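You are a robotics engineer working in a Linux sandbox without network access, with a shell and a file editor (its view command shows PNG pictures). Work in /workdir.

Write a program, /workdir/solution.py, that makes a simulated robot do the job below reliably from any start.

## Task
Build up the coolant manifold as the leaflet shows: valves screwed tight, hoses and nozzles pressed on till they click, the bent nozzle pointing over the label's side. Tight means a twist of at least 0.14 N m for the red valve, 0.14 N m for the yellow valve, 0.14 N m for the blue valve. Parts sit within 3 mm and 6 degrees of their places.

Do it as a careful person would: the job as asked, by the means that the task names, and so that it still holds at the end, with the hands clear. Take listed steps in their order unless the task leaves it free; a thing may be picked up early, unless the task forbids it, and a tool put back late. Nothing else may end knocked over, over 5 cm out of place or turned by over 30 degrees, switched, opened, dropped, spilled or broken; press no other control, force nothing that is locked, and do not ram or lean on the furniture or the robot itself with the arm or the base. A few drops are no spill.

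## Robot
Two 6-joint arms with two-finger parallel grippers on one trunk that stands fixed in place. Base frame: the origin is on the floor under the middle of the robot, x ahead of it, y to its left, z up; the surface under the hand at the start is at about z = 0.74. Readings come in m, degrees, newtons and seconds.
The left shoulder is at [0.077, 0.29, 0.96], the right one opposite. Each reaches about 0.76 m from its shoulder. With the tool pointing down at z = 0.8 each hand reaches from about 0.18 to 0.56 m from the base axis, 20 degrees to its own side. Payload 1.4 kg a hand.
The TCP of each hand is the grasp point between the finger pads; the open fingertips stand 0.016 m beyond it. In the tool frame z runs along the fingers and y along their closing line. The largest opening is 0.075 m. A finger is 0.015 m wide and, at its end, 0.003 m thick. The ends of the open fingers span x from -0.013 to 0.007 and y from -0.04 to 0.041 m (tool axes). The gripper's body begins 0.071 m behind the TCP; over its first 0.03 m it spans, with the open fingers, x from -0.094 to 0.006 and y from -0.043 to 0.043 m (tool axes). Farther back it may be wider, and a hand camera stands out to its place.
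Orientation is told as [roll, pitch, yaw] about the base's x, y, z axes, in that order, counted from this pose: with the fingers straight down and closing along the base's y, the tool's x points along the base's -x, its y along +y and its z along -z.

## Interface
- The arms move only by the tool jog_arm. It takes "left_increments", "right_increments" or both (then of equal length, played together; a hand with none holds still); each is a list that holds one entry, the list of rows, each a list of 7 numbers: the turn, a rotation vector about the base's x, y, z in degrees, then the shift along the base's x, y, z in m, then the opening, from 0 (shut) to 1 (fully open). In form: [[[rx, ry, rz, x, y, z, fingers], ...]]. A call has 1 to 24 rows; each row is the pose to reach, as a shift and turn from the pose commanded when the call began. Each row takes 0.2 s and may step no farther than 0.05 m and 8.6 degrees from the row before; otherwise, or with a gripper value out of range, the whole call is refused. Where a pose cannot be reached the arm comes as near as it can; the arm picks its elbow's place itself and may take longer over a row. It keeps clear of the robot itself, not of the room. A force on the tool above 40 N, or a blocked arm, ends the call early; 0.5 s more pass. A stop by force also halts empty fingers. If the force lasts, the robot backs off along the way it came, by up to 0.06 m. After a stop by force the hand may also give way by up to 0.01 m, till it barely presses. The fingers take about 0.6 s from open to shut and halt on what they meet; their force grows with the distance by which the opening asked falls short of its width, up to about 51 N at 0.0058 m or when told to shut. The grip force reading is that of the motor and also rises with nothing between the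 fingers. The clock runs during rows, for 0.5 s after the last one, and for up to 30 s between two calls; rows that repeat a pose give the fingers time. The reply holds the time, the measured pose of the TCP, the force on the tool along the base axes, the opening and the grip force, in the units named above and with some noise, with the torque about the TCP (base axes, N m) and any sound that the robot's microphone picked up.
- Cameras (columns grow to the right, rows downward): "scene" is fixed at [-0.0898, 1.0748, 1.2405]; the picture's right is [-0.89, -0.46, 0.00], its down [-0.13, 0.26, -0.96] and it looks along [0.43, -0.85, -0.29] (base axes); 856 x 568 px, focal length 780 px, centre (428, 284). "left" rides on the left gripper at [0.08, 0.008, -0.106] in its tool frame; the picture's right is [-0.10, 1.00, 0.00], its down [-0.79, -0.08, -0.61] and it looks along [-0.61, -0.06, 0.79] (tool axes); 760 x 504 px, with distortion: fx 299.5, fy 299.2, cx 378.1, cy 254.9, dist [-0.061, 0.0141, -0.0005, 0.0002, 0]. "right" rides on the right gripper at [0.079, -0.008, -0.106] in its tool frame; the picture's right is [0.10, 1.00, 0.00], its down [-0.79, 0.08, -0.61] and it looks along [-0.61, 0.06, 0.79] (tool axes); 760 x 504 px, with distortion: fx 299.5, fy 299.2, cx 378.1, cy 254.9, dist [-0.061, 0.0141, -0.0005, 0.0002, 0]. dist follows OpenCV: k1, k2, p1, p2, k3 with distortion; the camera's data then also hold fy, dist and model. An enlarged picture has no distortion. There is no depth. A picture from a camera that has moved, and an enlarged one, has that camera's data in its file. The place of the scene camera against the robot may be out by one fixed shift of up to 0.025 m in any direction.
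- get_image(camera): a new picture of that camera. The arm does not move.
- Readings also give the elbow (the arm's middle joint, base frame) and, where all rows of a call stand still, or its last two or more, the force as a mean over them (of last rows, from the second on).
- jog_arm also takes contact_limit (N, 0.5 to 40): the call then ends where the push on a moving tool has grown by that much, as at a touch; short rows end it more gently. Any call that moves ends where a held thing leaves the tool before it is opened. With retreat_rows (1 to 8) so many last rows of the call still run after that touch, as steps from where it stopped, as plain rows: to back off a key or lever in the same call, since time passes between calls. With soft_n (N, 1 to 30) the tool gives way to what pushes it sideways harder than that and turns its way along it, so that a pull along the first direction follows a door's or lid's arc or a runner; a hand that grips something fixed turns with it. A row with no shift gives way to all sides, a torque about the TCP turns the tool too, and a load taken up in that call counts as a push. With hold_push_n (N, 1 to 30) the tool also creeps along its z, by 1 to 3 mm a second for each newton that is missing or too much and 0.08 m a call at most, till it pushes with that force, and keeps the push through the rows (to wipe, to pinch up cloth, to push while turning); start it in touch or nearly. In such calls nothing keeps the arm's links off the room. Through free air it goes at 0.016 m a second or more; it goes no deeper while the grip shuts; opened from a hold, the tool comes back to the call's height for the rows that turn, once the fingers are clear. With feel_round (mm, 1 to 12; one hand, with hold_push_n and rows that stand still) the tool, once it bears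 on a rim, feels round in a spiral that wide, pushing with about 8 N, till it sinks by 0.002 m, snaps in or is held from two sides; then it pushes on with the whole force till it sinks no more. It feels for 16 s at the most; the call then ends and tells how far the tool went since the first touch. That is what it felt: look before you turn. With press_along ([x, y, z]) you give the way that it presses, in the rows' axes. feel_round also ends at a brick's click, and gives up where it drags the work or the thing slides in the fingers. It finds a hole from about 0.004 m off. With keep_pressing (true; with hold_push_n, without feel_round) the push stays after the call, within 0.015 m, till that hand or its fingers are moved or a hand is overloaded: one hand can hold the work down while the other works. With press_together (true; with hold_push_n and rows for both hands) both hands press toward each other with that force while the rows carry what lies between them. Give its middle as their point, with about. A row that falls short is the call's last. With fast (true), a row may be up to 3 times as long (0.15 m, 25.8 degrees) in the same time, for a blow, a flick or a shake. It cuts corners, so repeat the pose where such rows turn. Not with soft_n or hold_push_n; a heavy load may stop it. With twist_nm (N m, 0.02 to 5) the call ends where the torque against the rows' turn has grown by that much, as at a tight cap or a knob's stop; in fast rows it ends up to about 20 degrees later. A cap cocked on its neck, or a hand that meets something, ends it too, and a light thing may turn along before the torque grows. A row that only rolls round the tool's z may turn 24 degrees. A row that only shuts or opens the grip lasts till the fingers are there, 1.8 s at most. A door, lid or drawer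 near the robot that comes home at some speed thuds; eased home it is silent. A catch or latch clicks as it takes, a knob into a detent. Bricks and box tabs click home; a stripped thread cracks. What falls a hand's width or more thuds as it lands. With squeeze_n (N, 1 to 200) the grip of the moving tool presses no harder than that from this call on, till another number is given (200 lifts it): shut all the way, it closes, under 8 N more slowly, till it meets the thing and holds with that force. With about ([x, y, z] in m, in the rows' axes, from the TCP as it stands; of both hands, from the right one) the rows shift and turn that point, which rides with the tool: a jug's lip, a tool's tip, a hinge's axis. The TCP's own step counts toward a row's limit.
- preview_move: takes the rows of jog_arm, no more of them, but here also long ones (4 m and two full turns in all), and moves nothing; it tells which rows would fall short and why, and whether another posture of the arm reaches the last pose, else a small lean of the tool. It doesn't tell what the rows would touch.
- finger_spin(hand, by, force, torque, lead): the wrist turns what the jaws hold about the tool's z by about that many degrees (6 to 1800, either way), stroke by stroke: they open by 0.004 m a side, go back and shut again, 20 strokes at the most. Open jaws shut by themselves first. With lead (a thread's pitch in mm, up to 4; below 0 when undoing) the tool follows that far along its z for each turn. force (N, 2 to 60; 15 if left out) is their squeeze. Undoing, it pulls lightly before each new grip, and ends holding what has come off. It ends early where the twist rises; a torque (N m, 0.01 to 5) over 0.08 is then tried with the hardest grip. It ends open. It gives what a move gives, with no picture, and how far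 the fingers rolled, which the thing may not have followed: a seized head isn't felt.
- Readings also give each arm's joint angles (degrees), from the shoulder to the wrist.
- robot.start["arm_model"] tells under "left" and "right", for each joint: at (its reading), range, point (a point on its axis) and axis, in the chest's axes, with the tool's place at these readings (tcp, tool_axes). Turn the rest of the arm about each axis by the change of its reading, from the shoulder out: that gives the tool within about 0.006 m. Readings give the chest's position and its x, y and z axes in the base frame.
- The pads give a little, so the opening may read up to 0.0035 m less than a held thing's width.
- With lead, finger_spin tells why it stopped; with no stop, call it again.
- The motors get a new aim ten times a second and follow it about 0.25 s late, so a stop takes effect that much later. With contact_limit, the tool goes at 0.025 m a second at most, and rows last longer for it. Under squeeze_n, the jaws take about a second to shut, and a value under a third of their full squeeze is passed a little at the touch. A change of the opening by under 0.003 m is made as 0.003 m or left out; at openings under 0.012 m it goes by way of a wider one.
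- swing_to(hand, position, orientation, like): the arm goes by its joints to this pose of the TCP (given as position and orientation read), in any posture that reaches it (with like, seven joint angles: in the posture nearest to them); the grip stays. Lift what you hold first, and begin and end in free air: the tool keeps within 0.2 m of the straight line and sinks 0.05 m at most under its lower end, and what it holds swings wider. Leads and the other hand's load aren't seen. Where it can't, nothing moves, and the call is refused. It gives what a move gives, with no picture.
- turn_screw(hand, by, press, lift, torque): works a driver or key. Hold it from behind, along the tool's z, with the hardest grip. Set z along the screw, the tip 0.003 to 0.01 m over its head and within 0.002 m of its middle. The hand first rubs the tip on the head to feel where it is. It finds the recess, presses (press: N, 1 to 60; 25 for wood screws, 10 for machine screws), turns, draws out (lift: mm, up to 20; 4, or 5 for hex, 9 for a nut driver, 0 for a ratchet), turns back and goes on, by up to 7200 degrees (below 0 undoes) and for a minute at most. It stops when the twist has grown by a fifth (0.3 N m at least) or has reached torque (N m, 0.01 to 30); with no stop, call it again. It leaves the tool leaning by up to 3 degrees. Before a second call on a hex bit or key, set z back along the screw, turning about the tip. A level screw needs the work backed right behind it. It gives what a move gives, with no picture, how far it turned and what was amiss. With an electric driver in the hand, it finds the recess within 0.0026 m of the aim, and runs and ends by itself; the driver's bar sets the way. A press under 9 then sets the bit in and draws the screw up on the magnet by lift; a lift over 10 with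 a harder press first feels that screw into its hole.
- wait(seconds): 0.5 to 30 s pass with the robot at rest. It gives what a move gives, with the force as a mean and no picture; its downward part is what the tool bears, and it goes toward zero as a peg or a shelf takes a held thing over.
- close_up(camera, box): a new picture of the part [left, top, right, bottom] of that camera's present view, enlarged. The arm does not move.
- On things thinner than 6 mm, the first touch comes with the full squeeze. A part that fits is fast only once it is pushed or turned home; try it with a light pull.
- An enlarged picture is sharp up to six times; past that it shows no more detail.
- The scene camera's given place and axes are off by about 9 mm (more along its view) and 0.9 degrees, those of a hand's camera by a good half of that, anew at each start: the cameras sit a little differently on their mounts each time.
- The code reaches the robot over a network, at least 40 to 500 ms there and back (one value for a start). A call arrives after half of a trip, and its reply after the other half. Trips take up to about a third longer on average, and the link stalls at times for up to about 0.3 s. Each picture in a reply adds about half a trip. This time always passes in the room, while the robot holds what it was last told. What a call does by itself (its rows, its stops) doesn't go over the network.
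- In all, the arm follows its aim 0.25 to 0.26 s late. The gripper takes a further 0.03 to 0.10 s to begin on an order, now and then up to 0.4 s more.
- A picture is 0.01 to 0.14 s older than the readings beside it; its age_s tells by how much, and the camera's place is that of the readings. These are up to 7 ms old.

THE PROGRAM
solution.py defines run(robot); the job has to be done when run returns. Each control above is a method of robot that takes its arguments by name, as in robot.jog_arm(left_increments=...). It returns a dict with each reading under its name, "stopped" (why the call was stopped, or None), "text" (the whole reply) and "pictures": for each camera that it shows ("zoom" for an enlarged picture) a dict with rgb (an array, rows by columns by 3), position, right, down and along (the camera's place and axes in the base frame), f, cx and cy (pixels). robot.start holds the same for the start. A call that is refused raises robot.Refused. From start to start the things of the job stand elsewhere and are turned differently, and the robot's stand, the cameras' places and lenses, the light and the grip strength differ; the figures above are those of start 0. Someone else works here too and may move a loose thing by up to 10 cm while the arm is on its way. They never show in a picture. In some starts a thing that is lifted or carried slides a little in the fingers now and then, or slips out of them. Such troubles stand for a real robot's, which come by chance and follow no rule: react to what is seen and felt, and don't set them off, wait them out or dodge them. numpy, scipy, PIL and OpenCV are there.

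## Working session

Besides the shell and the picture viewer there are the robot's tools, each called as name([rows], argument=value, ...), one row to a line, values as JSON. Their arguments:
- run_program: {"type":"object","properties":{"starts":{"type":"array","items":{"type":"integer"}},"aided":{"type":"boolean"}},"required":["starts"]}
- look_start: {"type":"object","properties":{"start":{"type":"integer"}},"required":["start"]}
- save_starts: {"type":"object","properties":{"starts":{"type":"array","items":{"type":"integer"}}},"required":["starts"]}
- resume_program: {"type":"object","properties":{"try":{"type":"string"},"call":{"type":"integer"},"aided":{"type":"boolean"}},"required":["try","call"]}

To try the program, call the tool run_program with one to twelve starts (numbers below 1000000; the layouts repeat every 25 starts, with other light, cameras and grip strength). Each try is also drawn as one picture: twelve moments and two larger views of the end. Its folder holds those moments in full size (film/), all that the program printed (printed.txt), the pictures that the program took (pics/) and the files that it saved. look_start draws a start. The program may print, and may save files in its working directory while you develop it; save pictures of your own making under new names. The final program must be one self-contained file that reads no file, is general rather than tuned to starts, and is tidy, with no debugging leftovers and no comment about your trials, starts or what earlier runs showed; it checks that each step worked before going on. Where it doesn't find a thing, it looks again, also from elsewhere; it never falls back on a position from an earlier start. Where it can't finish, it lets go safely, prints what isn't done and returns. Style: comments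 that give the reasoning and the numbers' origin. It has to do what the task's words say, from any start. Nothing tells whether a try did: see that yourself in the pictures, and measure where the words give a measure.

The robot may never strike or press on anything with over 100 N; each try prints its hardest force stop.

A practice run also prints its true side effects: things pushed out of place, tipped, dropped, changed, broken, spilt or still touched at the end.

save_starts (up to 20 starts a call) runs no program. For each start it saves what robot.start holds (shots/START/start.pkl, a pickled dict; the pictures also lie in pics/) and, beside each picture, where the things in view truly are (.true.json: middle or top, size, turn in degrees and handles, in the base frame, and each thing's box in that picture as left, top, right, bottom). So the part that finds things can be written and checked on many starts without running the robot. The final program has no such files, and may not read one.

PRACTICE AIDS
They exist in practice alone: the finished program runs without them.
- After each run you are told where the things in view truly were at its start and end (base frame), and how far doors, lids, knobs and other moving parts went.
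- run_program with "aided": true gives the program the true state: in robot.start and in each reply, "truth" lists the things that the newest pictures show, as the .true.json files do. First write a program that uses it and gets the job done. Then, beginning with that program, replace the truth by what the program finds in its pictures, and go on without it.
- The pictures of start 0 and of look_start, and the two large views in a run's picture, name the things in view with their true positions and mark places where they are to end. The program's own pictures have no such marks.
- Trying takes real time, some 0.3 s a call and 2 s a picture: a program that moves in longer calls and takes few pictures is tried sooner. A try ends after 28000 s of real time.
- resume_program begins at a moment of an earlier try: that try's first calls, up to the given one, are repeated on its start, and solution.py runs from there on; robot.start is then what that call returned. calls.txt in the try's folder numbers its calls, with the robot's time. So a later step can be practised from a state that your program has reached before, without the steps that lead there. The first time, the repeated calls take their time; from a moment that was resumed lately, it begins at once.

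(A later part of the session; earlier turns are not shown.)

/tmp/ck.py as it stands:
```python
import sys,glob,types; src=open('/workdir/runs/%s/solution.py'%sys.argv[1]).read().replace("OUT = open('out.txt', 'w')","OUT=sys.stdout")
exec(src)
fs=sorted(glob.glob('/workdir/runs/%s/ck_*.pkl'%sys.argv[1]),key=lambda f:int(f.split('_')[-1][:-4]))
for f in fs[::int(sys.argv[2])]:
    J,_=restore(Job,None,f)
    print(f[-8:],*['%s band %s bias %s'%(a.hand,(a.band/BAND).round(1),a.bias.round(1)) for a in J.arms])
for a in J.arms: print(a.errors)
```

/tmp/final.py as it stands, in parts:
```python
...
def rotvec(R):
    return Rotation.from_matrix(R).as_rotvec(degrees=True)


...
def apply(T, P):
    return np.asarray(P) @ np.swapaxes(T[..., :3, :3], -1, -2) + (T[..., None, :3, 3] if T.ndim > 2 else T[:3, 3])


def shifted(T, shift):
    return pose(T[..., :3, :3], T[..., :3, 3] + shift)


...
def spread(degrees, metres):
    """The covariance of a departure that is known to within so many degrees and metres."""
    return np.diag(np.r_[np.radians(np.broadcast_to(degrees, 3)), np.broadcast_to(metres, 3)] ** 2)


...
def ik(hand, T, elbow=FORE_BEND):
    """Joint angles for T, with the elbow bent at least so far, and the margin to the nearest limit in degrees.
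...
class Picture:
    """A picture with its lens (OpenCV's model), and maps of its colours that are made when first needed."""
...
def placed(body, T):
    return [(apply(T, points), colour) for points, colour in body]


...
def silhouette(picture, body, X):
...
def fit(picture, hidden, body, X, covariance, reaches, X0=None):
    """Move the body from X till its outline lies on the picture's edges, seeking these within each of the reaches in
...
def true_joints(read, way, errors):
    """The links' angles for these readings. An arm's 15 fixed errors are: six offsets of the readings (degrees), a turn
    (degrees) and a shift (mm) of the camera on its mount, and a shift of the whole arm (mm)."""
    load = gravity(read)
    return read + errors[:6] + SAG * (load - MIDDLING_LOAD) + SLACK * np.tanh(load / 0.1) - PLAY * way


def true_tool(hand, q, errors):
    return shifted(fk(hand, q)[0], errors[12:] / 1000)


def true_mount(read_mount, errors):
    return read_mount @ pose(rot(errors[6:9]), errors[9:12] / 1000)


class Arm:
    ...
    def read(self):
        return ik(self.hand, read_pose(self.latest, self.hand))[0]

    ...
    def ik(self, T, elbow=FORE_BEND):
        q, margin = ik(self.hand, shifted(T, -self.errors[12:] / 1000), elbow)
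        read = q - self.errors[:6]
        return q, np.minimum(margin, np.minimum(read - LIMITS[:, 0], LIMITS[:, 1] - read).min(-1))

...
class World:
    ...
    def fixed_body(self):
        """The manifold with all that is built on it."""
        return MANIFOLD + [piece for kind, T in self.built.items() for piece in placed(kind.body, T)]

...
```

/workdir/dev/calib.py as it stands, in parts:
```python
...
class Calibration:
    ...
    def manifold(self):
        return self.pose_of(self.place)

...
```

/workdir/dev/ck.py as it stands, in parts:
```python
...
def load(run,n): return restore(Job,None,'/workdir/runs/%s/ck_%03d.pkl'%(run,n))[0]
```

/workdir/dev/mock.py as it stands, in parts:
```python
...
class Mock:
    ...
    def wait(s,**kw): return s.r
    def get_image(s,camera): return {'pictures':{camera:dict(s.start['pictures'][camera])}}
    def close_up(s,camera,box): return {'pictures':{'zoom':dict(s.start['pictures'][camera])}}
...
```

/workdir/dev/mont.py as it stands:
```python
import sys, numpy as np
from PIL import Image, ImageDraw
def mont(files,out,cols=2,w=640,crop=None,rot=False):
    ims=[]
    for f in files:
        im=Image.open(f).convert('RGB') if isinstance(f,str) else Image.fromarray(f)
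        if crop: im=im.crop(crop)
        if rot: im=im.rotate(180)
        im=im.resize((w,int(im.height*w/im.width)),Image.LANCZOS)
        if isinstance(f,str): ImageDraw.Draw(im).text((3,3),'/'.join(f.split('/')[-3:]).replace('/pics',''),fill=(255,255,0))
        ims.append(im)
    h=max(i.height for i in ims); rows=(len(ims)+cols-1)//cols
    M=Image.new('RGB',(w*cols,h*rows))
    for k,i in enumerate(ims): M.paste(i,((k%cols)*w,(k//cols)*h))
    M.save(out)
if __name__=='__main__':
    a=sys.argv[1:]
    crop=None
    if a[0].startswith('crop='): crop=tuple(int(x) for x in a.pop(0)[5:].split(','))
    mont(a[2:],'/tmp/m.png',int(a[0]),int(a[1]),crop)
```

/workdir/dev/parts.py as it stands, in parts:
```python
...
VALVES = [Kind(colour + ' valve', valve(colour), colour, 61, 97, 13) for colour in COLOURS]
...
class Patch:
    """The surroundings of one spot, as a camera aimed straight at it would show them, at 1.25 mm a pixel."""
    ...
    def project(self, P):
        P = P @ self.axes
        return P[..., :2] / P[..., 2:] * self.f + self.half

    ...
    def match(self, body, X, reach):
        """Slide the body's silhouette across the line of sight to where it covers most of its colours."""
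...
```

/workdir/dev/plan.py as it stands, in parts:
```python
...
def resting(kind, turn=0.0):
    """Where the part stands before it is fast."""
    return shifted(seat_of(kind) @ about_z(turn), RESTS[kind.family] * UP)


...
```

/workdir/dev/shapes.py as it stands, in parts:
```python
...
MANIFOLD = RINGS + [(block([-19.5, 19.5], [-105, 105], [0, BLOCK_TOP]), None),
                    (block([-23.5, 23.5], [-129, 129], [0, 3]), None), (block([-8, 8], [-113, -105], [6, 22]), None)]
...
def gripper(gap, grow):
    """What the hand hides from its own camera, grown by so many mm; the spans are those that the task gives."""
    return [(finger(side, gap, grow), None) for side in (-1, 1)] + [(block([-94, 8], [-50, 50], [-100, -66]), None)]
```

```bash
cd /workdir/runs/065_start723; grep -n "jet" out.txt | cut -c1-220 | head -40; echo; grep -B22 -A8 -m1 "fingers missed the jet" out.txt | cut -c1-200
```

```text
253:[451 842s] next jet nozzle None 17.4
254:[454 852s] sight jet nozzle True [0.78 0.95 1.  ] [ 5.4  2.9 -1.8] tilt 105 z 745.4
255:[456 854s] sight jet nozzle True [0.72 0.87 1.  ] [-0.1  1.9 -0.7] tilt 105 z 744.7
256:[456 854s] pick jet nozzle right cost 19.4 gap 0.053 slant 12 lean 140 skew 30 q [13. 75. 47. 15. 31. 44.]
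262:[475 878s] TROUBLE the fingers missed the jet nozzle
263:[475 878s] next jet nozzle None 18.3
265:[477 883s] sight jet nozzle False [-1.  0.  1.] [-0.3 -0.4  0.1] tilt 105 z 744.8
266:[477 883s] TROUBLE the jet nozzle is not where it was
267:[481 889s] found jet nozzle [ 811.44 -254.57  747.63] [ 83.85 -20.58   2.89] [  0.67   1.   177.65]
268:[481 889s] next jet nozzle None None
269:[481 889s] TROUBLE no hand can get at the jet nozzle
270:[485 894s] found jet nozzle [ 812.82 -253.58  747.45] [ 1.37  0.98 -0.18] [  0.69   0.98 185.83]
271:[485 894s] next jet nozzle None None
272:[485 894s] TROUBLE no hand can get at the jet nozzle
273:[489 898s] found jet nozzle [ 811.39 -251.89  747.48] [-1.43  1.7   0.04] [  0.69   1.   193.74]
274:[489 898s] next jet nozzle None None
275:[489 898s] TROUBLE no hand can get at the jet nozzle
288:devsol.Trouble: the jet nozzle could not be fitted

[431 815s]   nudged 2 [-0.56  1.63  2.37] [-1.3  0.3  2.4] 
[432 815s]   seat 0.91 [ 0.4 -0.8  3.6  1.1  1.4  0.1]
[432 815s]   in? [-1.68  0.2   2.32]
[434 817s] above medium hose left 10.0 -25.0 -125.0 75.0
[436 824s] travel missed [-0.14 -1.28 -0.    0.03 -0.28  0.81] [ 1.5 -0.7  0.6]
[439 826s]   seat 0.81 [-0.1 -0.6  1.1  0.1 -0.1 -0.7]
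[439 826s] gauge [0.96 0.89 1.  ] [-0.5  0.3  2.2] [0.  0.  1.4] tilt 0.0 turn -20.5
[442 830s]   seat 0.87 [-0.1  1.2 -1.   0.2 -0.  -0.6]
[442 830s] gauge [0.96 0.82 1.  ] [-0.8  0.4  2.6] [-0.1 -0.   1.8] tilt 0.2 turn -20.5
[446 835s]   shut 0.0209 turn 0.0 [-0.58 -1.25 -1.08]
[447 837s]   pressed 18 [-0.37 -0.62 -1.56] [-1.9  2.3  5.3] click 0.0209
[450 839s]   seat 0.82 [ 0.6  1.5 -1.4  0.2  0.  -0.5]
[450 839s] gauge [0.94 0.8  1.  ] [-0.9  0.5  1. ] [-0.  -0.   0.1] tilt 0.2 turn -20.8
[451 842s] next jet nozzle None 17.4
[454 852s] sight jet nozzle True [0.78 0.95 1.  ] [ 5.4  2.9 -1.8] tilt 105 z 745.4
[456 854s] sight jet nozzle True [0.72 0.87 1.  ] [-0.1  1.9 -0.7] tilt 105 z 744.7
[456 854s] pick jet nozzle right cost 19.4 gap 0.053 slant 12 lean 140 skew 30 q [13. 75. 47. 15. 31. 44.]
[460 860s]   down [1.4 0.8 0.7]  [-3.6 -1.   0.5]
[461 862s]   down [0.5 1.2 2.5]  [0.9 0.3 0.5]
[463 864s]   down [1.8 0.8 4.2]  [ 0.2 -0.9  1.3]
[464 865s]   bears [-1.4 -1.9 -2.3] [-2.4 -0.8  1.6]
[473 876s]   shut 0.0 0.022 [-5.5 -2.2 -7.1] [-3.9 -1.   4.3]
[475 878s] TROUBLE the fingers missed the jet nozzle
[475 878s] next jet nozzle None 18.3
[477 883s] doubt [-1.  0.  1.]
[477 883s] sight jet nozzle False [-1.  0.  1.] [-0.3 -0.4  0.1] tilt 105 z 744.8
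[477 883s] TROUBLE the jet nozzle is not where it was
[481 889s] found jet nozzle [ 811.44 -254.57  747.63] [ 83.85 -20.58   2.89] [  0.67   1.   177.65]
[481 889s] next jet nozzle None None
[481 889s] TROUBLE no hand can get at the jet nozzle
[485 894s] found jet nozzle [ 812.82 -253.58  747.45] [ 1.37  0.98 -0.18] [  0.69   0.98 185.83]
```

```bash
cd /workdir/runs/065_start722; grep -B12 -A8 "no longer stands" out.txt | cut -c1-200 | head -120
```

```text
[272 590s]   at 10 [ 1.61  0.92 11.87] [-0.8  0.2 -0.1] 
[273 591s]   at 10 [ 0.02  0.76 10.3 ] [-0.7 -1.7  0.1] 
[274 593s]   at 6 [-0.09 -0.49  6.54] [-0.9 -0.9  1.2] 
[275 594s]   at 3 [0.53 0.44 4.54] [-1.8 -2.9  2.5] 
[276 594s]   seat 0.83 [ 2.7  4.4  0.7 -0.3  0.9 -0.4]
[276 594s]   in? [ 0.85 -0.44  4.93]
[278 597s] screw blue valve right 5.0 150.0 -75.0
[280 603s] travel missed [-0.59  0.48  0.17 -2.13 -0.06 -0.47] [-3.6 -3.5 -0.6]
[283 605s]   seat 1.0 [-4.8  0.1 -1.7 -0.2 -0.2  0.5]
[283 605s] gauge [0.92 0.78 0.98] [0.7 0.7 3.7] [0.  0.  4.9] tilt 0.3 turn 39.8
[287 610s]   seat 0.02 [ 0.   0.  -0.5  0.4 -0.3 -0. ]
[287 610s] gauge failed 0.06060606060606061 -0.535857
[287 610s] TROUBLE the blue valve no longer stands on its seat
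[288 614s] travel missed [-0.31 -0.24 -0.71  3.85  0.14 -0.11] [2.  2.5 2.4]
[293 619s] found blue valve [461.61 -11.47 806.57] [-1.09 -1.73  2.86] [  0.76   0.9  278.38]
[293 619s] screw blue valve right 5.0 150.0 -75.0
[294 624s] travel missed [-0.02 -0.25  1.2  -3.29  0.15  0.09] [-5.  -2.4 -0.2]
[297 626s]   seat 1.0 [-5.9  0.8 -2.7 -0.2 -0.1  0.5]
[297 626s] gauge [0.8  0.77 0.98] [0.6 0.4 4. ] [-0.   0.1  4.9] tilt 0.5 turn 0.0
[301 632s]   seat 0.0 [-0.1  0.  -0.   0.  -0.1 -0.1]
[301 632s] gauge failed 0.042105263157894736 -0.50072837
[301 632s] TROUBLE the blue valve no longer stands on its seat
[302 635s] travel missed [-0.02  0.44 -0.39  3.55 -0.08 -0.33] [2.7 1.4 0.6]
[306 640s] travel missed [ 0.31 -0.6   1.63  0.37  0.13  0.2 ] [1.1 0.3 0.3]
[309 643s] found blue valve [461.64 -13.98 805.55] [ 0.03 -2.5  -1.02] [  0.75   0.89 271.51]
[309 643s] screw blue valve right 5.0 150.0 -75.0
[310 647s] travel missed [-0.07  1.51 -2.05 -1.48  0.18 -0.03] [-1.9 -2.6 -0.6]
[313 650s]   seat 1.0 [-5.2  1.2 -2.7 -0.2 -0.1  0.4]
[313 650s] gauge [0.83 0.76 0.99] [0.6 0.4 4. ] [-0.   0.1  4.9] tilt 0.4 turn 0.0
[317 655s]   seat 0.01 [-0.  -0.1  0.  -0.   0.1 -0. ]
[317 655s] gauge failed 0.047619047619047616 -0.5432259
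[317 655s] TROUBLE the blue valve no longer stands on its seat
[325 670s] found blue valve [462.86 -12.63 806.48] [1.23 1.35 0.93] [  0.79   0.95 180.39]
[325 670s] screw blue valve right 5.0 150.0 -75.0
[326 676s] travel missed [ 0.9   0.64 -1.34  0.44  0.05  0.28] [-1.6 -2.   0.3]
[329 678s]   seat 0.97 [-4.2  1.  -2.2  0.1  0.1 -0.3]
[329 678s] gauge [0.83 0.77 1.  ] [0.2 0.  5.3] [0.  0.  5.5] tilt 0.5 turn 0.0
[333 683s]   seat 0.94 [-3.8 -0.6 -1.6 -0.2 -0.   0.4]
[333 683s] gauge [0.84 0.78 1.  ] [ 0.5 -0.   4.7] [ 0.  -0.   5.2] tilt 0.6 turn 0.0
[334 686s]   free 0.04
```

```bash
cd /workdir/runs/065_start722; ls v28[3-7]* v30[01]* v33[0-3]*; python3 /workdir/dev/mont.py 3 1800 v283_gauge.jpg v287_seat.jpg v287_gauge.jpg v301_gauge.jpg v317_gauge.jpg v333_gauge.jpg
```

```text
v283_gauge.jpg
v283_seat.jpg
v287_gauge.jpg
v287_seat.jpg
v301_gauge.jpg
v301_seat.jpg
v333_gauge.jpg
v333_seat.jpg
```

View /tmp/m.png

```text
read_image /tmp/m.png failed: ret.returncode=1, ret.stderr=b'convert: the picture is 5400x2392 pixels; each side may be at most 4096\n'
```

```bash
cd /workdir/runs/065_start722; python3 /workdir/dev/mont.py 3 600 v283_gauge.jpg v287_seat.jpg v287_gauge.jpg v301_gauge.jpg v333_seat.jpg v333_gauge.jpg
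```

```text
(no output)
```

View /tmp/m.png

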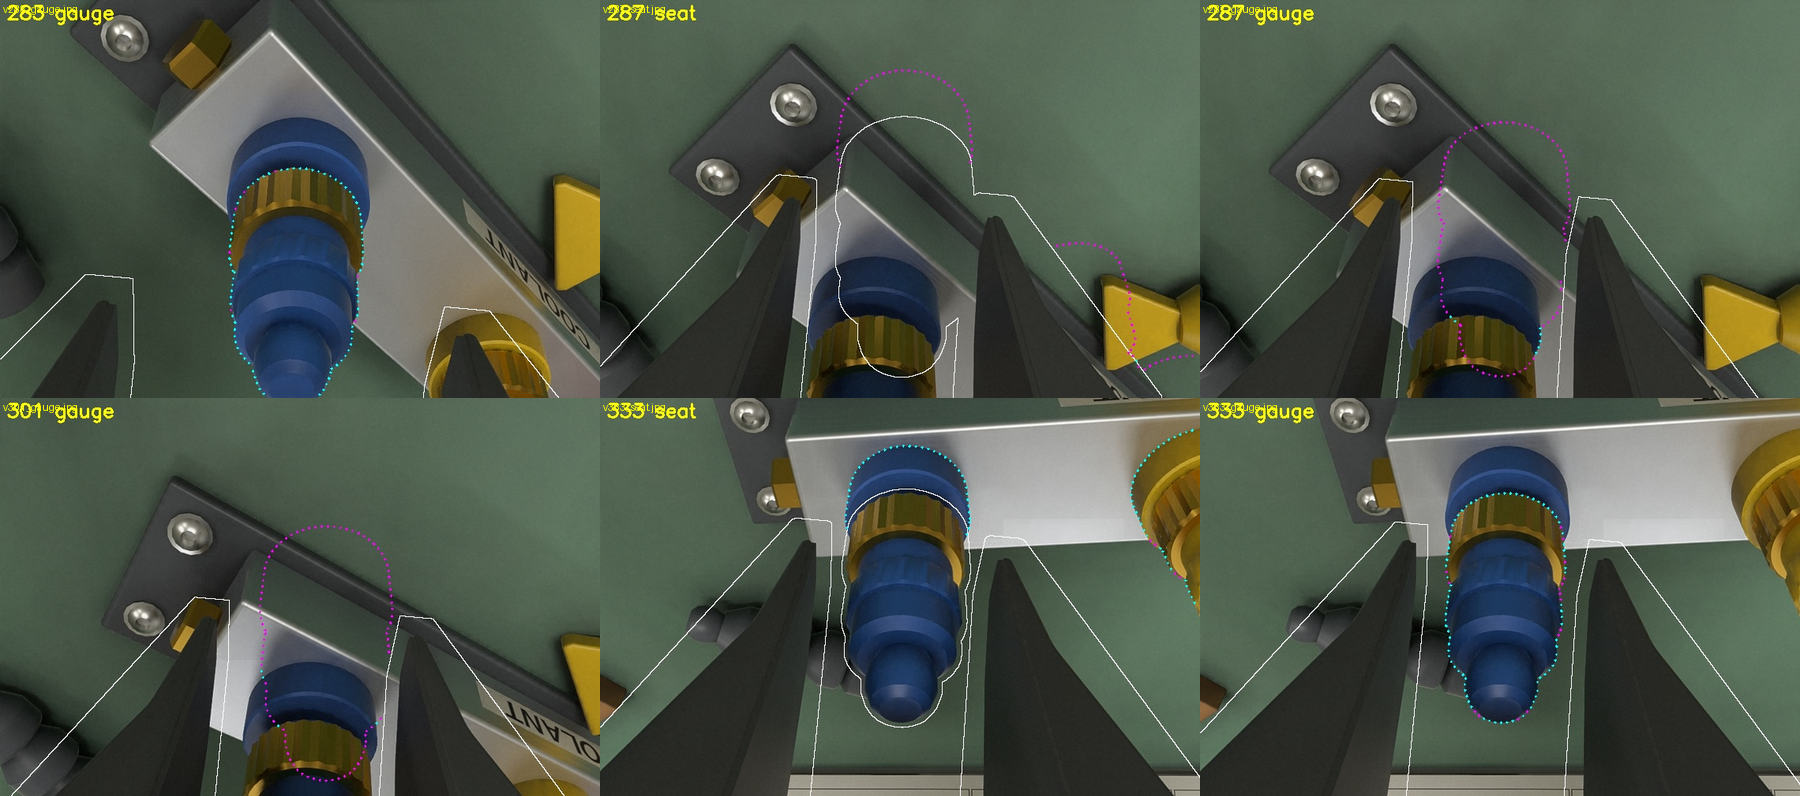

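```bash
cd /workdir/runs/065_start722; grep -E "^(27[6-9]|28[0-9]|29[5-9]|30[01]|33[0-3]) " lags.txt; python3 - <<'EOF'
import re
s=open('replies.txt').read().split('### ')
for b in s:
    if b.split(' ')[0] in ('283','284','285','286','287','288'):
        print(b[:100].split('\n')[0]); print('\n'.join(l for l in b.split('\n')[1:] if 'right' in l or 'stop' in l.lower() or 'reach' in l)[:700]); print()
EOF
```

```text
277 right 4.0 0.8 0 0.1 -0.2 0.06 -0.65 0.23 0.0 35.0 30.6 128.8 -46.0 -5.7 -2.4
278 right 3.9 0.8 0 0.11 -0.19 0.08 -0.68 0.24 0.0 35.0 30.6 128.8 -46.0 -5.7 -2.4
279 right 8.4 1.6 0 -0.5 -1.31 1.08 1.51 -1.31 -0.8 34.5 16.7 133.6 -38.2 -6.1 -2.7
280 right 6.0 1.5 0 0.68 1.23 -1.18 0.14 1.23 -0.37 36.2 62.8 34.6 69.7 -1.0 -4.4
282 right 17.9 0.6 0 0.51 -2.83 1.62 0.61 0.19 0.75 36.4 62.4 33.9 72.2 -1.2 -3.9
284 right 15.8 2.6 0 0.33 -2.7 2.07 -1.99 0.06 0.46 36.6 62.2 36.8 66.3 -1.1 -3.3
285 right 15.9 2.8 0 0.33 -2.69 1.97 -1.87 0.05 -0.63 36.7 62.2 38.2 65.8 -1.0 -3.8
286 right 16.9 3.7 0 0.26 2.34 -2.18 3.3 -1.18 0.53 36.7 70.3 27.3 70.0 -1.4 -3.5
288 right 6.6 2.9 0 -0.12 -1.97 2.28 -2.82 1.05 0.79 35.7 30.0 58.2 75.6 5.7 26.0
296 right 22.9 2.5 0 0.1 -2.42 -0.39 0.67 -1.11 -0.51 36.1 61.7 34.0 72.0 0.1 11.4
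298 right 14.3 2.8 0 -0.0 -2.53 2.04 -1.91 -1.2 -0.63 36.2 61.8 38.6 65.6 0.2 11.5
299 right 20.0 3.0 0 -0.02 -1.67 -0.83 -0.12 1.2 0.6 36.3 61.0 41.7 63.8 0.9 12.1
300 right 19.2 3.6 0 -0.34 1.13 1.21 1.1 -1.11 -0.48 35.8 70.8 25.3 71.6 -0.1 11.6
330 right 13.1 2.9 0 -0.16 -2.37 2.18 -2.51 -1.15 -0.54 34.5 59.7 40.7 67.4 2.8 45.1
331 right 15.8 2.9 0 -0.16 -2.7 2.08 -1.87 -1.09 0.85 34.5 60.1 43.3 64.8 2.7 45.6
332 right 0.9 1.7 0 -0.32 1.6 -2.88 2.2 -0.97 0.76 34.2 65.6 38.8 67.0 2.4 45.8
283 close_up {'camera': 'right', 'box': [278, 130, 481, 264]} 


284 jog_arm {} 
right_position: [0.4797, 0.0126, 0.8599]
right_orientation: [0.2, -14.7, 40.0]
right_force: [3.5, 1.6, 0.6]
right_mean force: [3.51, 2.48, 0.24]
right_torque: [-0.01, 0.03, 0.01]
right_finger_gap: 0.0396
right_gripper_force: 0.0
right_joint angles: [36.6, 62.3, 0.0, 36.8, 66.3, 89.0, -3.2]
right_elbow: [0.2639, -0.1489, 1.0829]
right joints allow a turn about the tool's z of: [120.0, -110.0]

285 jog_arm {} 
right_position: [0.477, 0.0105, 0.8539]
right_orientation: [0.1, -13.8, 40.6]
right_force: [1.9, 1.0, 0.6]
right_mean force: [2.06, 1.34, -0.09]
right_torque: [-0.02, 0.03, -0.05]
right_finger_gap: 0.0396
right_gripper_force: 0.1
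right_joint angles: [36.6, 62.1, 0.0, 38.5, 65.6, 88.9, -3.8]
right_elbow: [0.2629, -0.149, 1.0841]
right joints allow a turn about the tool's z of: [120.0, -110.0]

286 jog_arm {} 
right_position: [0.4826, 0.0161, 0.8319]
right_orientation: [0.6, -12.4, 40.2]
right_force: [-3.7, -3.2, -1.4]
right_mean force: [-3.21, -2.37, -0.49]
right_torque: [-0.01, -0.08, 0.0]
right_finger_gap: 0.0396
right_gripper_force: 0.0
right_joint angles: [36.6, 70.2, 0.0, 27.6, 69.9, 88.6, -3.5]
right_elbow: [0.2749, -0.1399, 1.0502]
right joints allow a turn about the tool's z of: [120.0, -110.0]

287 close_up {'camera': 'right', 'box': [237, 140, 519, 327]} 


288 jog_arm {} 
right_position: [0.4031, -0.0502, 1.0132]
right_orientation: [2.2, -17.0, 8.6]
right_force: [2.0, 2.5, 2.4]
right_mean force: [2.4, 1.96, 1.5]
right_torque: [0.03, 0.03, 0.0]
right_finger_gap: 0.0749
right_gripper_force: 0.1
right_joint angles: [35.7, 30.1, 0.0, 58.2, 75.6, 95.6, 25.9]
right_elbow: [0.1839, -0.2111, 1.1891]
right joints allow a turn about the tool's z of: [90.0, -150.0]
```

```bash
cd /workdir/dev; cat ck.py; ls /workdir/runs/065_start722/ck_* | head -30; cat > /tmp/a.py <<'EOF'
exec(open('/workdir/dev/ck.py').read())
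import pickle
R='/workdir/runs/065_start722/'
J=load('065_start722',277)
arm=J.arms[1]; print(arm.errors, J.calibration.place)
k=VALVES[2]
for n in ('283_seat','283_gauge','287_seat','287_gauge','329_gauge','333_gauge'):
    d=pickle.load(open(R+'d%s.pkl'%n,'rb'))
    tool=true_tool('right',true_joints(d['read'],d['way'],d['errors']),d['errors']); cam=tool@true_mount(arm.read_mount,d['errors'])
    print(n,d['read'],d['way'],'tool',tool[:3,3]*1000,'item',(cam@d['items'][0])[:3,3]*1000, 'in cam', d['items'][0][:3,3]*1000, d['f'], d['centre'])
print(1000*(J.world.manifold@resting(k))[:3,3])
EOF
python3 /tmp/a.py
```

```text
"""Load the present build and a checkpoint, for planning offline."""
import os,sys
os.chdir('/tmp')
exec(compile(open('/workdir/solution.py').read(),'solution.py','exec'))
def load(run,n): return restore(Job,None,'/workdir/runs/%s/ck_%03d.pkl'%(run,n))[0]
/workdir/runs/065_start722/ck_049.pkl
/workdir/runs/065_start722/ck_064.pkl
/workdir/runs/065_start722/ck_084.pkl
/workdir/runs/065_start722/ck_113.pkl
/workdir/runs/065_start722/ck_153.pkl
/workdir/runs/065_start722/ck_183.pkl
/workdir/runs/065_start722/ck_235.pkl
/workdir/runs/065_start722/ck_252.pkl
/workdir/runs/065_start722/ck_278.pkl
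/workdir/runs/065_start722/ck_287.pkl
/workdir/runs/065_start722/ck_293.pkl
/workdir/runs/065_start722/ck_301.pkl
/workdir/runs/065_start722/ck_309.pkl
/workdir/runs/065_start722/ck_317.pkl
/workdir/runs/065_start722/ck_325.pkl
/workdir/runs/065_start722/ck_366.pkl
/workdir/runs/065_start722/ck_372.pkl
/workdir/runs/065_start722/ck_376.pkl
/workdir/runs/065_start722/ck_424.pkl
/workdir/runs/065_start722/ck_445.pkl
/workdir/runs/065_start722/ck_489.pkl
/workdir/runs/065_start722/ck_505.pkl
/workdir/runs/065_start722/ck_523.pkl
/workdir/runs/065_start722/ck_534.pkl
/workdir/runs/065_start722/ck_539.pkl
/workdir/runs/065_start722/ck_560.pkl
/workdir/runs/065_start722/ck_586.pkl
/workdir/runs/065_start722/ck_600.pkl
/workdir/runs/065_start722/ck_633.pkl
/workdir/runs/065_start722/ck_650.pklTraceback (most recent call last):
  File "/tmp/a.py", line 4, in <module>
    J=load('065_start722',277)
  File "<string>", line 5, in load
  File "solution.py", line 2707, in restore
    binary_file = GzipFile(filename, gz_mode, compresslevel)
    fileobj = self.myfileobj = builtins.open(filename, mode or 'rb')
                               ~~~~~~~~~~~~~^^^^^^^^^^^^^^^^^^^^^^^^
FileNotFoundError: [Errno 2] No such file or directory: '/workdir/runs/065_start722/ck_277.pkl'
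```

```bash
cd /workdir/dev; sed -i 's/,277)/,278)/' /tmp/a.py; python3 /tmp/a.py; python3 - <<'EOF'
import json,glob
for f in sorted(glob.glob('/workdir/runs/065_start722/pics/28[3-7]*.json'))+sorted(glob.glob('/workdir/runs/065_start722/pics/333*.json')): print(f, open(f).read()[:600])
EOF
ls /workdir/runs/065_start722/pics | head; grep -n "^28[2-8] " /workdir/runs/065_start722/calls.txt | cut -c1-200
```

```text
[-0.14  0.   -0.37  6.38  0.63 -0.8  -0.28 -0.03 -0.4   1.13 -6.96  9.7   6.46 -2.34 -6.77] [461.86  63.29  -0.44]
283_seat [36.41 62.65 33.39 72.52 -1.27 -3.8 ] [ 1.   -1.    1.    0.81  0.15  1.  ] tool [457.22 -18.73 862.78] item [467.67  -5.32 774.82] in cam [  0.68 -42.01 199.25] [1102.6 1102.6] [374.3 468.7]
283_gauge [36.41 62.65 33.39 72.52 -1.27 -3.8 ] [ 1.   -1.    1.    0.81  0.15  1.  ] tool [457.22 -18.73 862.78] item [468.43  -4.63 778.53] in cam [  0.56 -38.73 197.24] [1102.6 1102.6] [374.3 468.7]
287_seat [36.67 71.2  26.71 69.59 -1.53 -3.47] [ 1.    1.   -1.    1.   -1.    0.79] tool [471.84  -4.37 818.41] item [467.86  -5.01 774.88] in cam [  1.12 -26.95 152.43] [790.1 790.1] [379.7 309.7]
287_gauge [36.67 71.2  26.71 69.59 -1.53 -3.47] [ 1.    1.   -1.    1.   -1.    0.79] tool [471.84  -4.37 818.41] item [467.55  -4.89 781.1 ] in cam [  1.36 -22.71 147.87] [790.1 790.1] [379.7 309.7]
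329_gauge [34.45 60.06 39.66 70.73  2.68 45.27] [-0.38 -1.    0.84 -1.   -0.96 -0.79] tool [453.23 -12.87 857.23] item [467.47  -9.65 778.46] in cam [  4.06 -37.15 190.89] [1071.2 1071.2] [378.1 444.3]
333_gauge [34.14 65.63 37.96 67.25  2.36 45.9 ] [-0.84  0.94 -1.    1.   -0.84  1.  ] tool [463.08  -7.41 818.11] item [468.47  -8.15 776.53] in cam [ -1.35 -18.21 157.91] [768.4 768.4] [395.9 237.9]
[461.28 -11.71 775.7 ]
/workdir/runs/065_start722/pics/333_right.json {"position": [0.3062, -0.0683, 1.0795], "right": [-0.2565, 0.966, 0.0317], "down": [0.5345, 0.1145, 0.8374], "along": [0.8053, 0.2318, -0.5456], "f": 299.5, "cx": 378.1, "cy": 254.9, "fy": 299.2, "dist": [-0.061, 0.0141, -0.0005, 0.0002, 0], "model": "radial", "age_s": 0.102}
000_left.json
000_left.png
000_right.json
000_right.png
000_scene.json
000_scene.png
007_left.json
007_left.png
009_left.json
009_left.png
282:282 605.2 s jog_arm
283:283 605.5 s close_up
284:284 607.3 s jog_arm
285:285 608.6 s jog_arm
286:286 610.4 s jog_arm
287:287 610.6 s close_up
288:288 614.1 s jog_arm
```

```bash
cd /workdir/dev; cat > /tmp/a.py <<'EOF'
exec(open('/workdir/dev/ck.py').read())
import pickle
R='/workdir/runs/065_start722/'
J=load('065_start722',278)
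arm=J.arms[1]
k=VALVES[2]
for n in ('283_gauge','287_gauge','297_gauge','301_gauge','329_gauge','333_gauge'):
    d=pickle.load(open(R+'d%s.pkl'%n,'rb'))
    rgb=cv2.imdecode(d['jpg'],1)
    pic=Picture(dict(rgb=rgb,f=d['f'][0],cx=d['centre'][0]+.5,cy=d['centre'][1]+.5),arm.cast)
    tool=true_tool('right',true_joints(d['read'],d['way'],d['errors']),d['errors']); mount=true_mount(arm.read_mount,d['errors']); cam=tool@mount
    hidden=silhouette(pic,gripper(d['gap'],2.0),inv(mount))
    guess=resting(k); M=J.world.manifold
    whole=placed([p for p in J.world.fixed_body() if p[1]],inv(guess))+k.body
    X=inv(cam)@M@guess
    X1=Patch(pic,X[:3,3],hidden,90).match(whole,X,40)[1]
    for r in range(3): X1,_,share=fit(pic,hidden,whole,X1,spread(6,0.02),(20,12,8,5,4,3,3))
    T=M@guess@inv(X1)@inv(mount)
    print(n,round(share,2),'model',arm.ik(tool)[0],'seen',arm.ik(T)[0],'dT',1000*(T-tool)[:3,3],rotvec(T[:3,:3]@tool[:3,:3].T))
EOF
python3 /tmp/a.py; python3 - <<'EOF'
s=open('/workdir/runs/065_start722/replies.txt').read().split('### ')
for b in s:
    if b.split(' ')[0] in ('286','287','300','301'): print(b[:1500])
EOF
```

```text
283_gauge 0.9 model [36.18 63.13 32.99 78.85 -0.64 -4.68] seen [36.3  55.74 47.84 70.38 -0.08 -4.67] dT [-8.34 -6.87 -3.75] [ 0.15 -1.14  0.06]
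287_gauge 0.04 model [36.43 71.54 26.49 75.91 -0.79 -4.33] seen [40.47 53.12 67.92 52.74 -0.47 -0.34] dT [-60.5   -2.29 -25.29] [ 0.15 -0.02  0.03]
297_gauge 0.87 model [35.91 62.46 33.26 78.66  0.79 10.7 ] seen [36.21 55.06 48.11 70.09  1.4  10.71] dT [-8.9  -5.54 -3.94] [ 0.17 -1.26  0.23]
301_gauge 0.05 model [35.77 71.4  25.39 76.57  0.54 10.81] seen [40.44 54.53 63.7  54.24  0.29 16.77] dT [-56.93  12.32 -24.75] [ 1.34 -0.13 -1.22]
329_gauge 0.87 model [34.34 60.54 39.28 77.21  3.43 44.55] seen [34.87 55.26 49.74 70.91  4.08 44.65] dT [-7.84 -2.22 -2.71] [ 0.11 -1.3   0.39]
333_gauge 0.83 model [34.08 65.95 37.75 73.56  3.11 45.02] seen [34.47 60.3  48.76 67.16  3.8  45.19] dT [-7.79 -3.57 -0.91] [ 0.03 -1.26  0.19]
286 jog_arm {} 
 time: 610.4
left_position: [0.281, 0.4696, 1.0081]
left_orientation: [2.8, -13.8, 37.9]
left_force: [0.4, 0.0, 0.4]
left_mean force: [0.36, 0.1, -0.19]
left_torque: [-0.01, -0.03, -0.02]
left_finger_gap: 0.0436
left_gripper_force: 0.1
left_joint angles: [-35.8, -1.4, 0.0, 98.8, 68.9, 93.3, 2.0]
left_elbow: [0.0709, 0.3082, 1.2239]
right_position: [0.4826, 0.0161, 0.8319]
right_orientation: [0.6, -12.4, 40.2]
right_force: [-3.7, -3.2, -1.4]
right_mean force: [-3.21, -2.37, -0.49]
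right_torque: [-0.01, -0.08, 0.0]
right_finger_gap: 0.0396
right_gripper_force: 0.0
right_joint angles: [36.6, 70.2, 0.0, 27.6, 69.9, 88.6, -3.5]
right_elbow: [0.2749, -0.1399, 1.0502]
right joints allow a turn about the tool's z of: [120.0, -110.0]
chest position: [0.0002, 0.0002, 0.9599]
chest axes: [[1.0, 0.0, 0.0], [0.0, 1.0, 0.0], [0.0, 0.0, 1.0]]

287 close_up {'camera': 'right', 'box': [237, 140, 519, 327]} 
 2.64 times; it has an f, cx and cy of its own

300 jog_arm {} 
 time: 631.7
left_position: [0.2811, 0.4694, 1.0091]
left_orientation: [2.8, -13.9, 38.0]
left_force: [1.3, 1.1, -0.3]
left_mean force: [0.13, 0.02, -0.33]
left_torque: [0.02, -0.03, 0.03]
left_finger_gap: 0.0436
left_gripper_force: 0.0
left_joint angles: [-35.8, -1.5, 0.0, 98.7, 69.0, 93.3, 2.1]
left_elbow: [0.0709, 0.3082, 1.2239]
right_position: [0.483, 0.0165, 0.8364]
right_orientation: [2.6, -12.0, 24.0]
right_force: [-3.1, -1.8, 0.4]
right_mean force: [-3.33, -1.88, 0.0]
right_torque: [0.05, -0.07, 0.01]
right_finger_gap: 0.0396
right_gripper_force: 0.0
right_joint angles: [35.8, 70.3, 0.0, 26.3, 71.1, 89.9, 11.5]
right_elbow: [0.278, -0.143, 1.0491]
right joints allow a turn about the tool's z of: [110.0, -130.0]
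chest position: [0.0002, 0.0002, 0.9599]
chest axes: [[1.0, 0.0, 0.0], [0.0, 1.0, 0.0], [0.0, 0.0, 1.0]]

301 close_up {'camera': 'right', 'box': [233, 133, 506, 315]} 
 2.71 times; it has an f, cx and cy of its own
```

```bash
cd /workdir/dev; cat > /tmp/a.py <<'EOF'
exec(open('/workdir/dev/ck.py').read())
import pickle
R='/workdir/runs/065_start722/'
J=load('065_start722',278)
arm=J.arms[1]
k=VALVES[2]
ims=[]
for n in ('287_gauge','301_gauge'):
    d=pickle.load(open(R+'d%s.pkl'%n,'rb'))
    rgb=cv2.imdecode(d['jpg'],1)
    pic=Picture(dict(rgb=rgb,f=d['f'][0],cx=d['centre'][0]+.5,cy=d['centre'][1]+.5),arm.cast)
    tool=true_tool('right',true_joints(d['read'],d['way'],d['errors']),d['errors']); mount=true_mount(arm.read_mount,d['errors']); cam=tool@mount
    hidden=silhouette(pic,gripper(d['gap'],2.0),inv(mount))
    guess=resting(k); M=shifted(J.world.manifold,[0.0065,0.0065,0])
    whole=placed([p for p in J.world.fixed_body() if p[1]],inv(guess))+k.body
    X=inv(cam)@M@guess
    best=None
    for dy in (0.035,0.04,0.045,0.05):
      for dz in (-0.03,-0.015,0,0.015):
        X1=shifted(X,[0,dy,dz])
        for r in range(2): X1,_,share=fit(pic,hidden,whole,X1,spread(2,0.01),(20,12,8,5,4,3,3))
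        if best is None or share>best[0]: best=share,X1
    share,X1=best
    T=M@guess@inv(X1)@inv(mount)
    print(n,round(share,2),'model',arm.ik(tool)[0],'seen',arm.ik(T)[0],'dT',1000*(T-tool)[:3,3],rotvec(T[:3,:3]@tool[:3,:3].T))
    img=rgb.copy()
    for pts,c in placed(MANIFOLD,inv(guess))+k.body:
        uv=pic.project(apply(X1,pts)); h=cv2.convexHull(uv.astype(np.float32)).astype(int); cv2.polylines(img,[h],True,(255,255,0),1)
    ims.append(img[...,::-1])
cv2.imwrite('/tmp/m.png',np.hstack([cv2.resize(i,(760,504)) for i in ims]))
EOF
python3 /tmp/a.py; ls /workdir/runs/065_start722/pics | tr '\n' ' ' | cut -c1-1500
```

```text
287_gauge 0.86 model [36.43 71.54 26.49 75.91 -0.79 -4.33] seen [36.54 59.32 57.89 57.7  -0.75 -4.26] dT [-27.14 -19.06 -32.43] [-0.6   0.77  0.02]
301_gauge 0.97 model [35.77 71.4  25.39 76.57  0.54 10.81] seen [36.43 61.12 53.31 61.92  1.43  9.92] dT [-29.17 -18.38 -32.95] [-2.55  1.85  1.46]
000_left.json 000_left.png 000_right.json 000_right.png 000_scene.json 000_scene.png 007_left.json 007_left.png 009_left.json 009_left.png 012_left.json 012_left.png 015_left.json 015_left.png 017_left.json 017_left.png 019_left.json 019_left.png 022_zoom.json 022_zoom.png 024_zoom.json 024_zoom.png 027_zoom.json 027_zoom.png 029_zoom.json 029_zoom.png 032_zoom.json 032_zoom.png 036_right.json 036_right.png 038_right.json 038_right.png 041_right.json 041_right.png 043_right.json 043_right.png 046_right.json 046_right.png 048_right.json 048_right.png 051_zoom.json 051_zoom.png 053_zoom.json 053_zoom.png 056_zoom.json 056_zoom.png 058_zoom.json 058_zoom.png 061_zoom.json 061_zoom.png 068_zoom.json 068_zoom.png 084_zoom.json 084_zoom.png 086_zoom.json 086_zoom.png 108_zoom.json 108_zoom.png 117_zoom.json 117_zoom.png 124_zoom.json 124_zoom.png 128_zoom.json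 128_zoom.png 135_zoom.json 135_zoom.png 141_zoom.json 141_zoom.png 144_zoom.json 144_zoom.png 182_zoom.json 182_zoom.png 188_zoom.json 188_zoom.png 197_zoom.json 197_zoom.png 203_zoom.json 203_zoom.png 208_zoom.json 208_zoom.png 214_zoom.json 214_zoom.png 223_zoom.json 223_zoom.png 227_zoom.json 227_zoom.png 273_zoom.json 273_zoom.png 276_zoom.json 276_zoom.png 295_zoom.json 295_zoom.png 303_zoom.json 303_zoom.png 309_zoom.json 309_zoom.png 311_zoom.json 311_zoom.png 317_zoom.json 317_zoom.png 324_zoom.json 324_zoom.png 328_zoom.json 328_zoom.png 333_right.json 333_right.png 335_right.json 335_right.png 339_zoom.json 339_zoom
```

View /tmp/m.png

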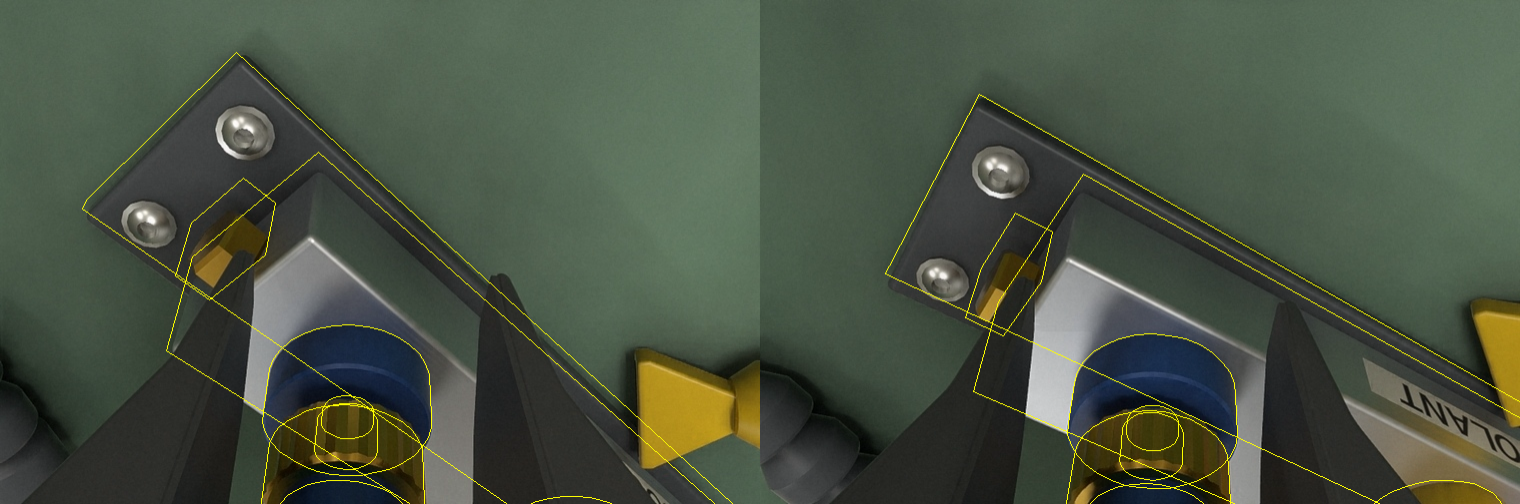

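```bash
cd /workdir; cat > solution.py <<'EOF'
import numpy as np, cv2
def run(robot):
    print(robot.start['right_position'], robot.start['right_joint angles'])
    ims=[]
    def keep(r,k):
        p=r['pictures'][k]; print(k,{a:(np.round(b,4).tolist()) for a,b in p.items() if a in('position','along','age_s','f','cx','cy')}); ims.append(cv2.resize(p['rgb'][...,::-1],(600,398)))
    keep(robot.close_up(camera='right',box=[237,140,519,327]),'zoom')
    keep(robot.close_up(camera='right',box=[237,140,519,327]),'zoom')
    keep(robot.close_up(camera='scene',box=[250,200,550,400]),'zoom')
    for k in range(3):
        r=robot.wait(seconds=0.5); print(r['time'],r['right_position'], r['right_joint angles'], r['right_force'])
    keep(robot.close_up(camera='right',box=[237,140,519,327]),'zoom')
    keep(robot.get_image(camera='right'),'right')
    keep(robot.close_up(camera='scene',box=[250,200,550,400]),'zoom')
    cv2.imwrite('both.jpg',np.vstack([np.hstack(ims[:3]),np.hstack(ims[3:])]))
EOF
```

```text
(no output)
```

resume_program(try="065_start722", call=286)

```text
start 722: the program ran to its end; ended at 617 s after 9 calls; force stops 0; side effects: none; picture: runs/066_start722/film.png
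truly, at the start (base frame, m): red valve middle [0.571, 0.153, 0.753], turned -175.0 degrees; long jointed hose middle [0.656, -0.282, 0.798], turned -55.0 degrees; jet nozzle middle [0.411, -0.187, 0.748], turned -60.0 degrees; yellow valve middle [0.359, -0.027, 0.753], turned -153.0 degrees; short jointed hose middle [0.376, 0.056, 0.751], turned -115.0 degrees; fan nozzle middle [0.431, 0.076, 0.75], turned 57.0 degrees; blue valve middle [0.57, 0.268, 0.753], turned 87.0 degrees; medium jointed hose middle [0.526, 0.005, 0.751], turned -102.0 degrees; bent nozzle middle [0.386, 0.182, 0.749], turned 29.0 degrees; valve block middle [0.47, 0.33, 0.748], turned -90.0 degrees; scrap tray middle [0.46, 0.56, 0.754], turned -90.0 degrees
truly, at the end (base frame, m): red valve middle [0.48, 0.145, 0.804], turned -168.0 degrees; long jointed hose middle [0.656, -0.282, 0.798], turned -55.0 degrees; jet nozzle middle [0.411, -0.187, 0.748], turned -60.0 degrees; yellow valve middle [0.48, 0.07, 0.804], turned 70.0 degrees; short jointed hose middle [0.376, 0.056, 0.751], turned -115.0 degrees; fan nozzle middle [0.431, 0.076, 0.75], turned 57.0 degrees; blue valve middle [0.48, -0.005, 0.809], turned 164.0 degrees; medium jointed hose middle [0.559, -0.059, 0.751], turned 152.0 degrees; bent nozzle middle [0.386, 0.182, 0.749], turned 29.0 degrees; hose board middle [0.621, -0.233, 0.751], turned -55.0 degrees; leaflet middle [0.769, 0.105, 0.873], turned -93.0 degrees; scrap tray middle [0.46, 0.56, 0.754], turned -90.0 degrees; valve block middle [0.47, 0.33, 0.748], turned -90.0 degrees; cone head middle [0.44, 0.72, 0.784], turned -90.0 degrees
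[0.4827, 0.0163, 0.8318] [36.6, 70.2, 0.0, 27.6, 69.9, 88.6, -3.5]
zoom {'position': [0.4121, -0.0541, 0.9123], 'along': [0.5395, 0.5482, -0.6392], 'f': 790.1, 'cx': 380.2, 'cy': 310.2, 'age_s': 0.112}
zoom {'position': [0.4171, -0.0505, 0.9108], 'along': [0.5587, 0.5627, -0.6092], 'f': 790.1, 'cx': 380.2, 'cy': 310.2, 'age_s': 0.127}
zoom {'position': [0.3595, 0.7956, 1.12], 'along': [0.098, -0.9376, -0.3337], 'f': 2216.0, 'cx': 507.5, 'cy': 238.6, 'age_s': 0.114}
612.8 [0.4594, -0.0017, 0.7841] [36.6, 72.6, 0.0, 33.9, 69.1, 88.7, -3.5] [0.8, -0.2, 2.0]
614.1 [0.4599, -0.0017, 0.7785] [36.6, 73.2, 0.0, 33.9, 68.5, 88.7, -3.5] [2.9, 2.1, 0.4]
615.3 [0.4692, 0.0049, 0.7903] [36.6, 71.9, 0.0, 33.7, 67.2, 88.7, -3.5] [4.4, 2.4, 3.5]
zoom {'position': [0.4032, -0.0614, 0.885], 'along': [0.4913, 0.5098, -0.7061], 'f': 790.1, 'cx': 380.2, 'cy': 310.2, 'age_s': 0.099}
right {'position': [0.4032, -0.0614, 0.885], 'along': [0.4913, 0.5098, -0.7061], 'f': 299.5, 'cx': 378.1, 'cy': 254.9, 'age_s': 0.115}
zoom {'position': [0.3595, 0.7956, 1.12], 'along': [0.098, -0.9376, -0.3337], 'f': 2216.0, 'cx': 507.5, 'cy': 238.6, 'age_s': 0.125}
```

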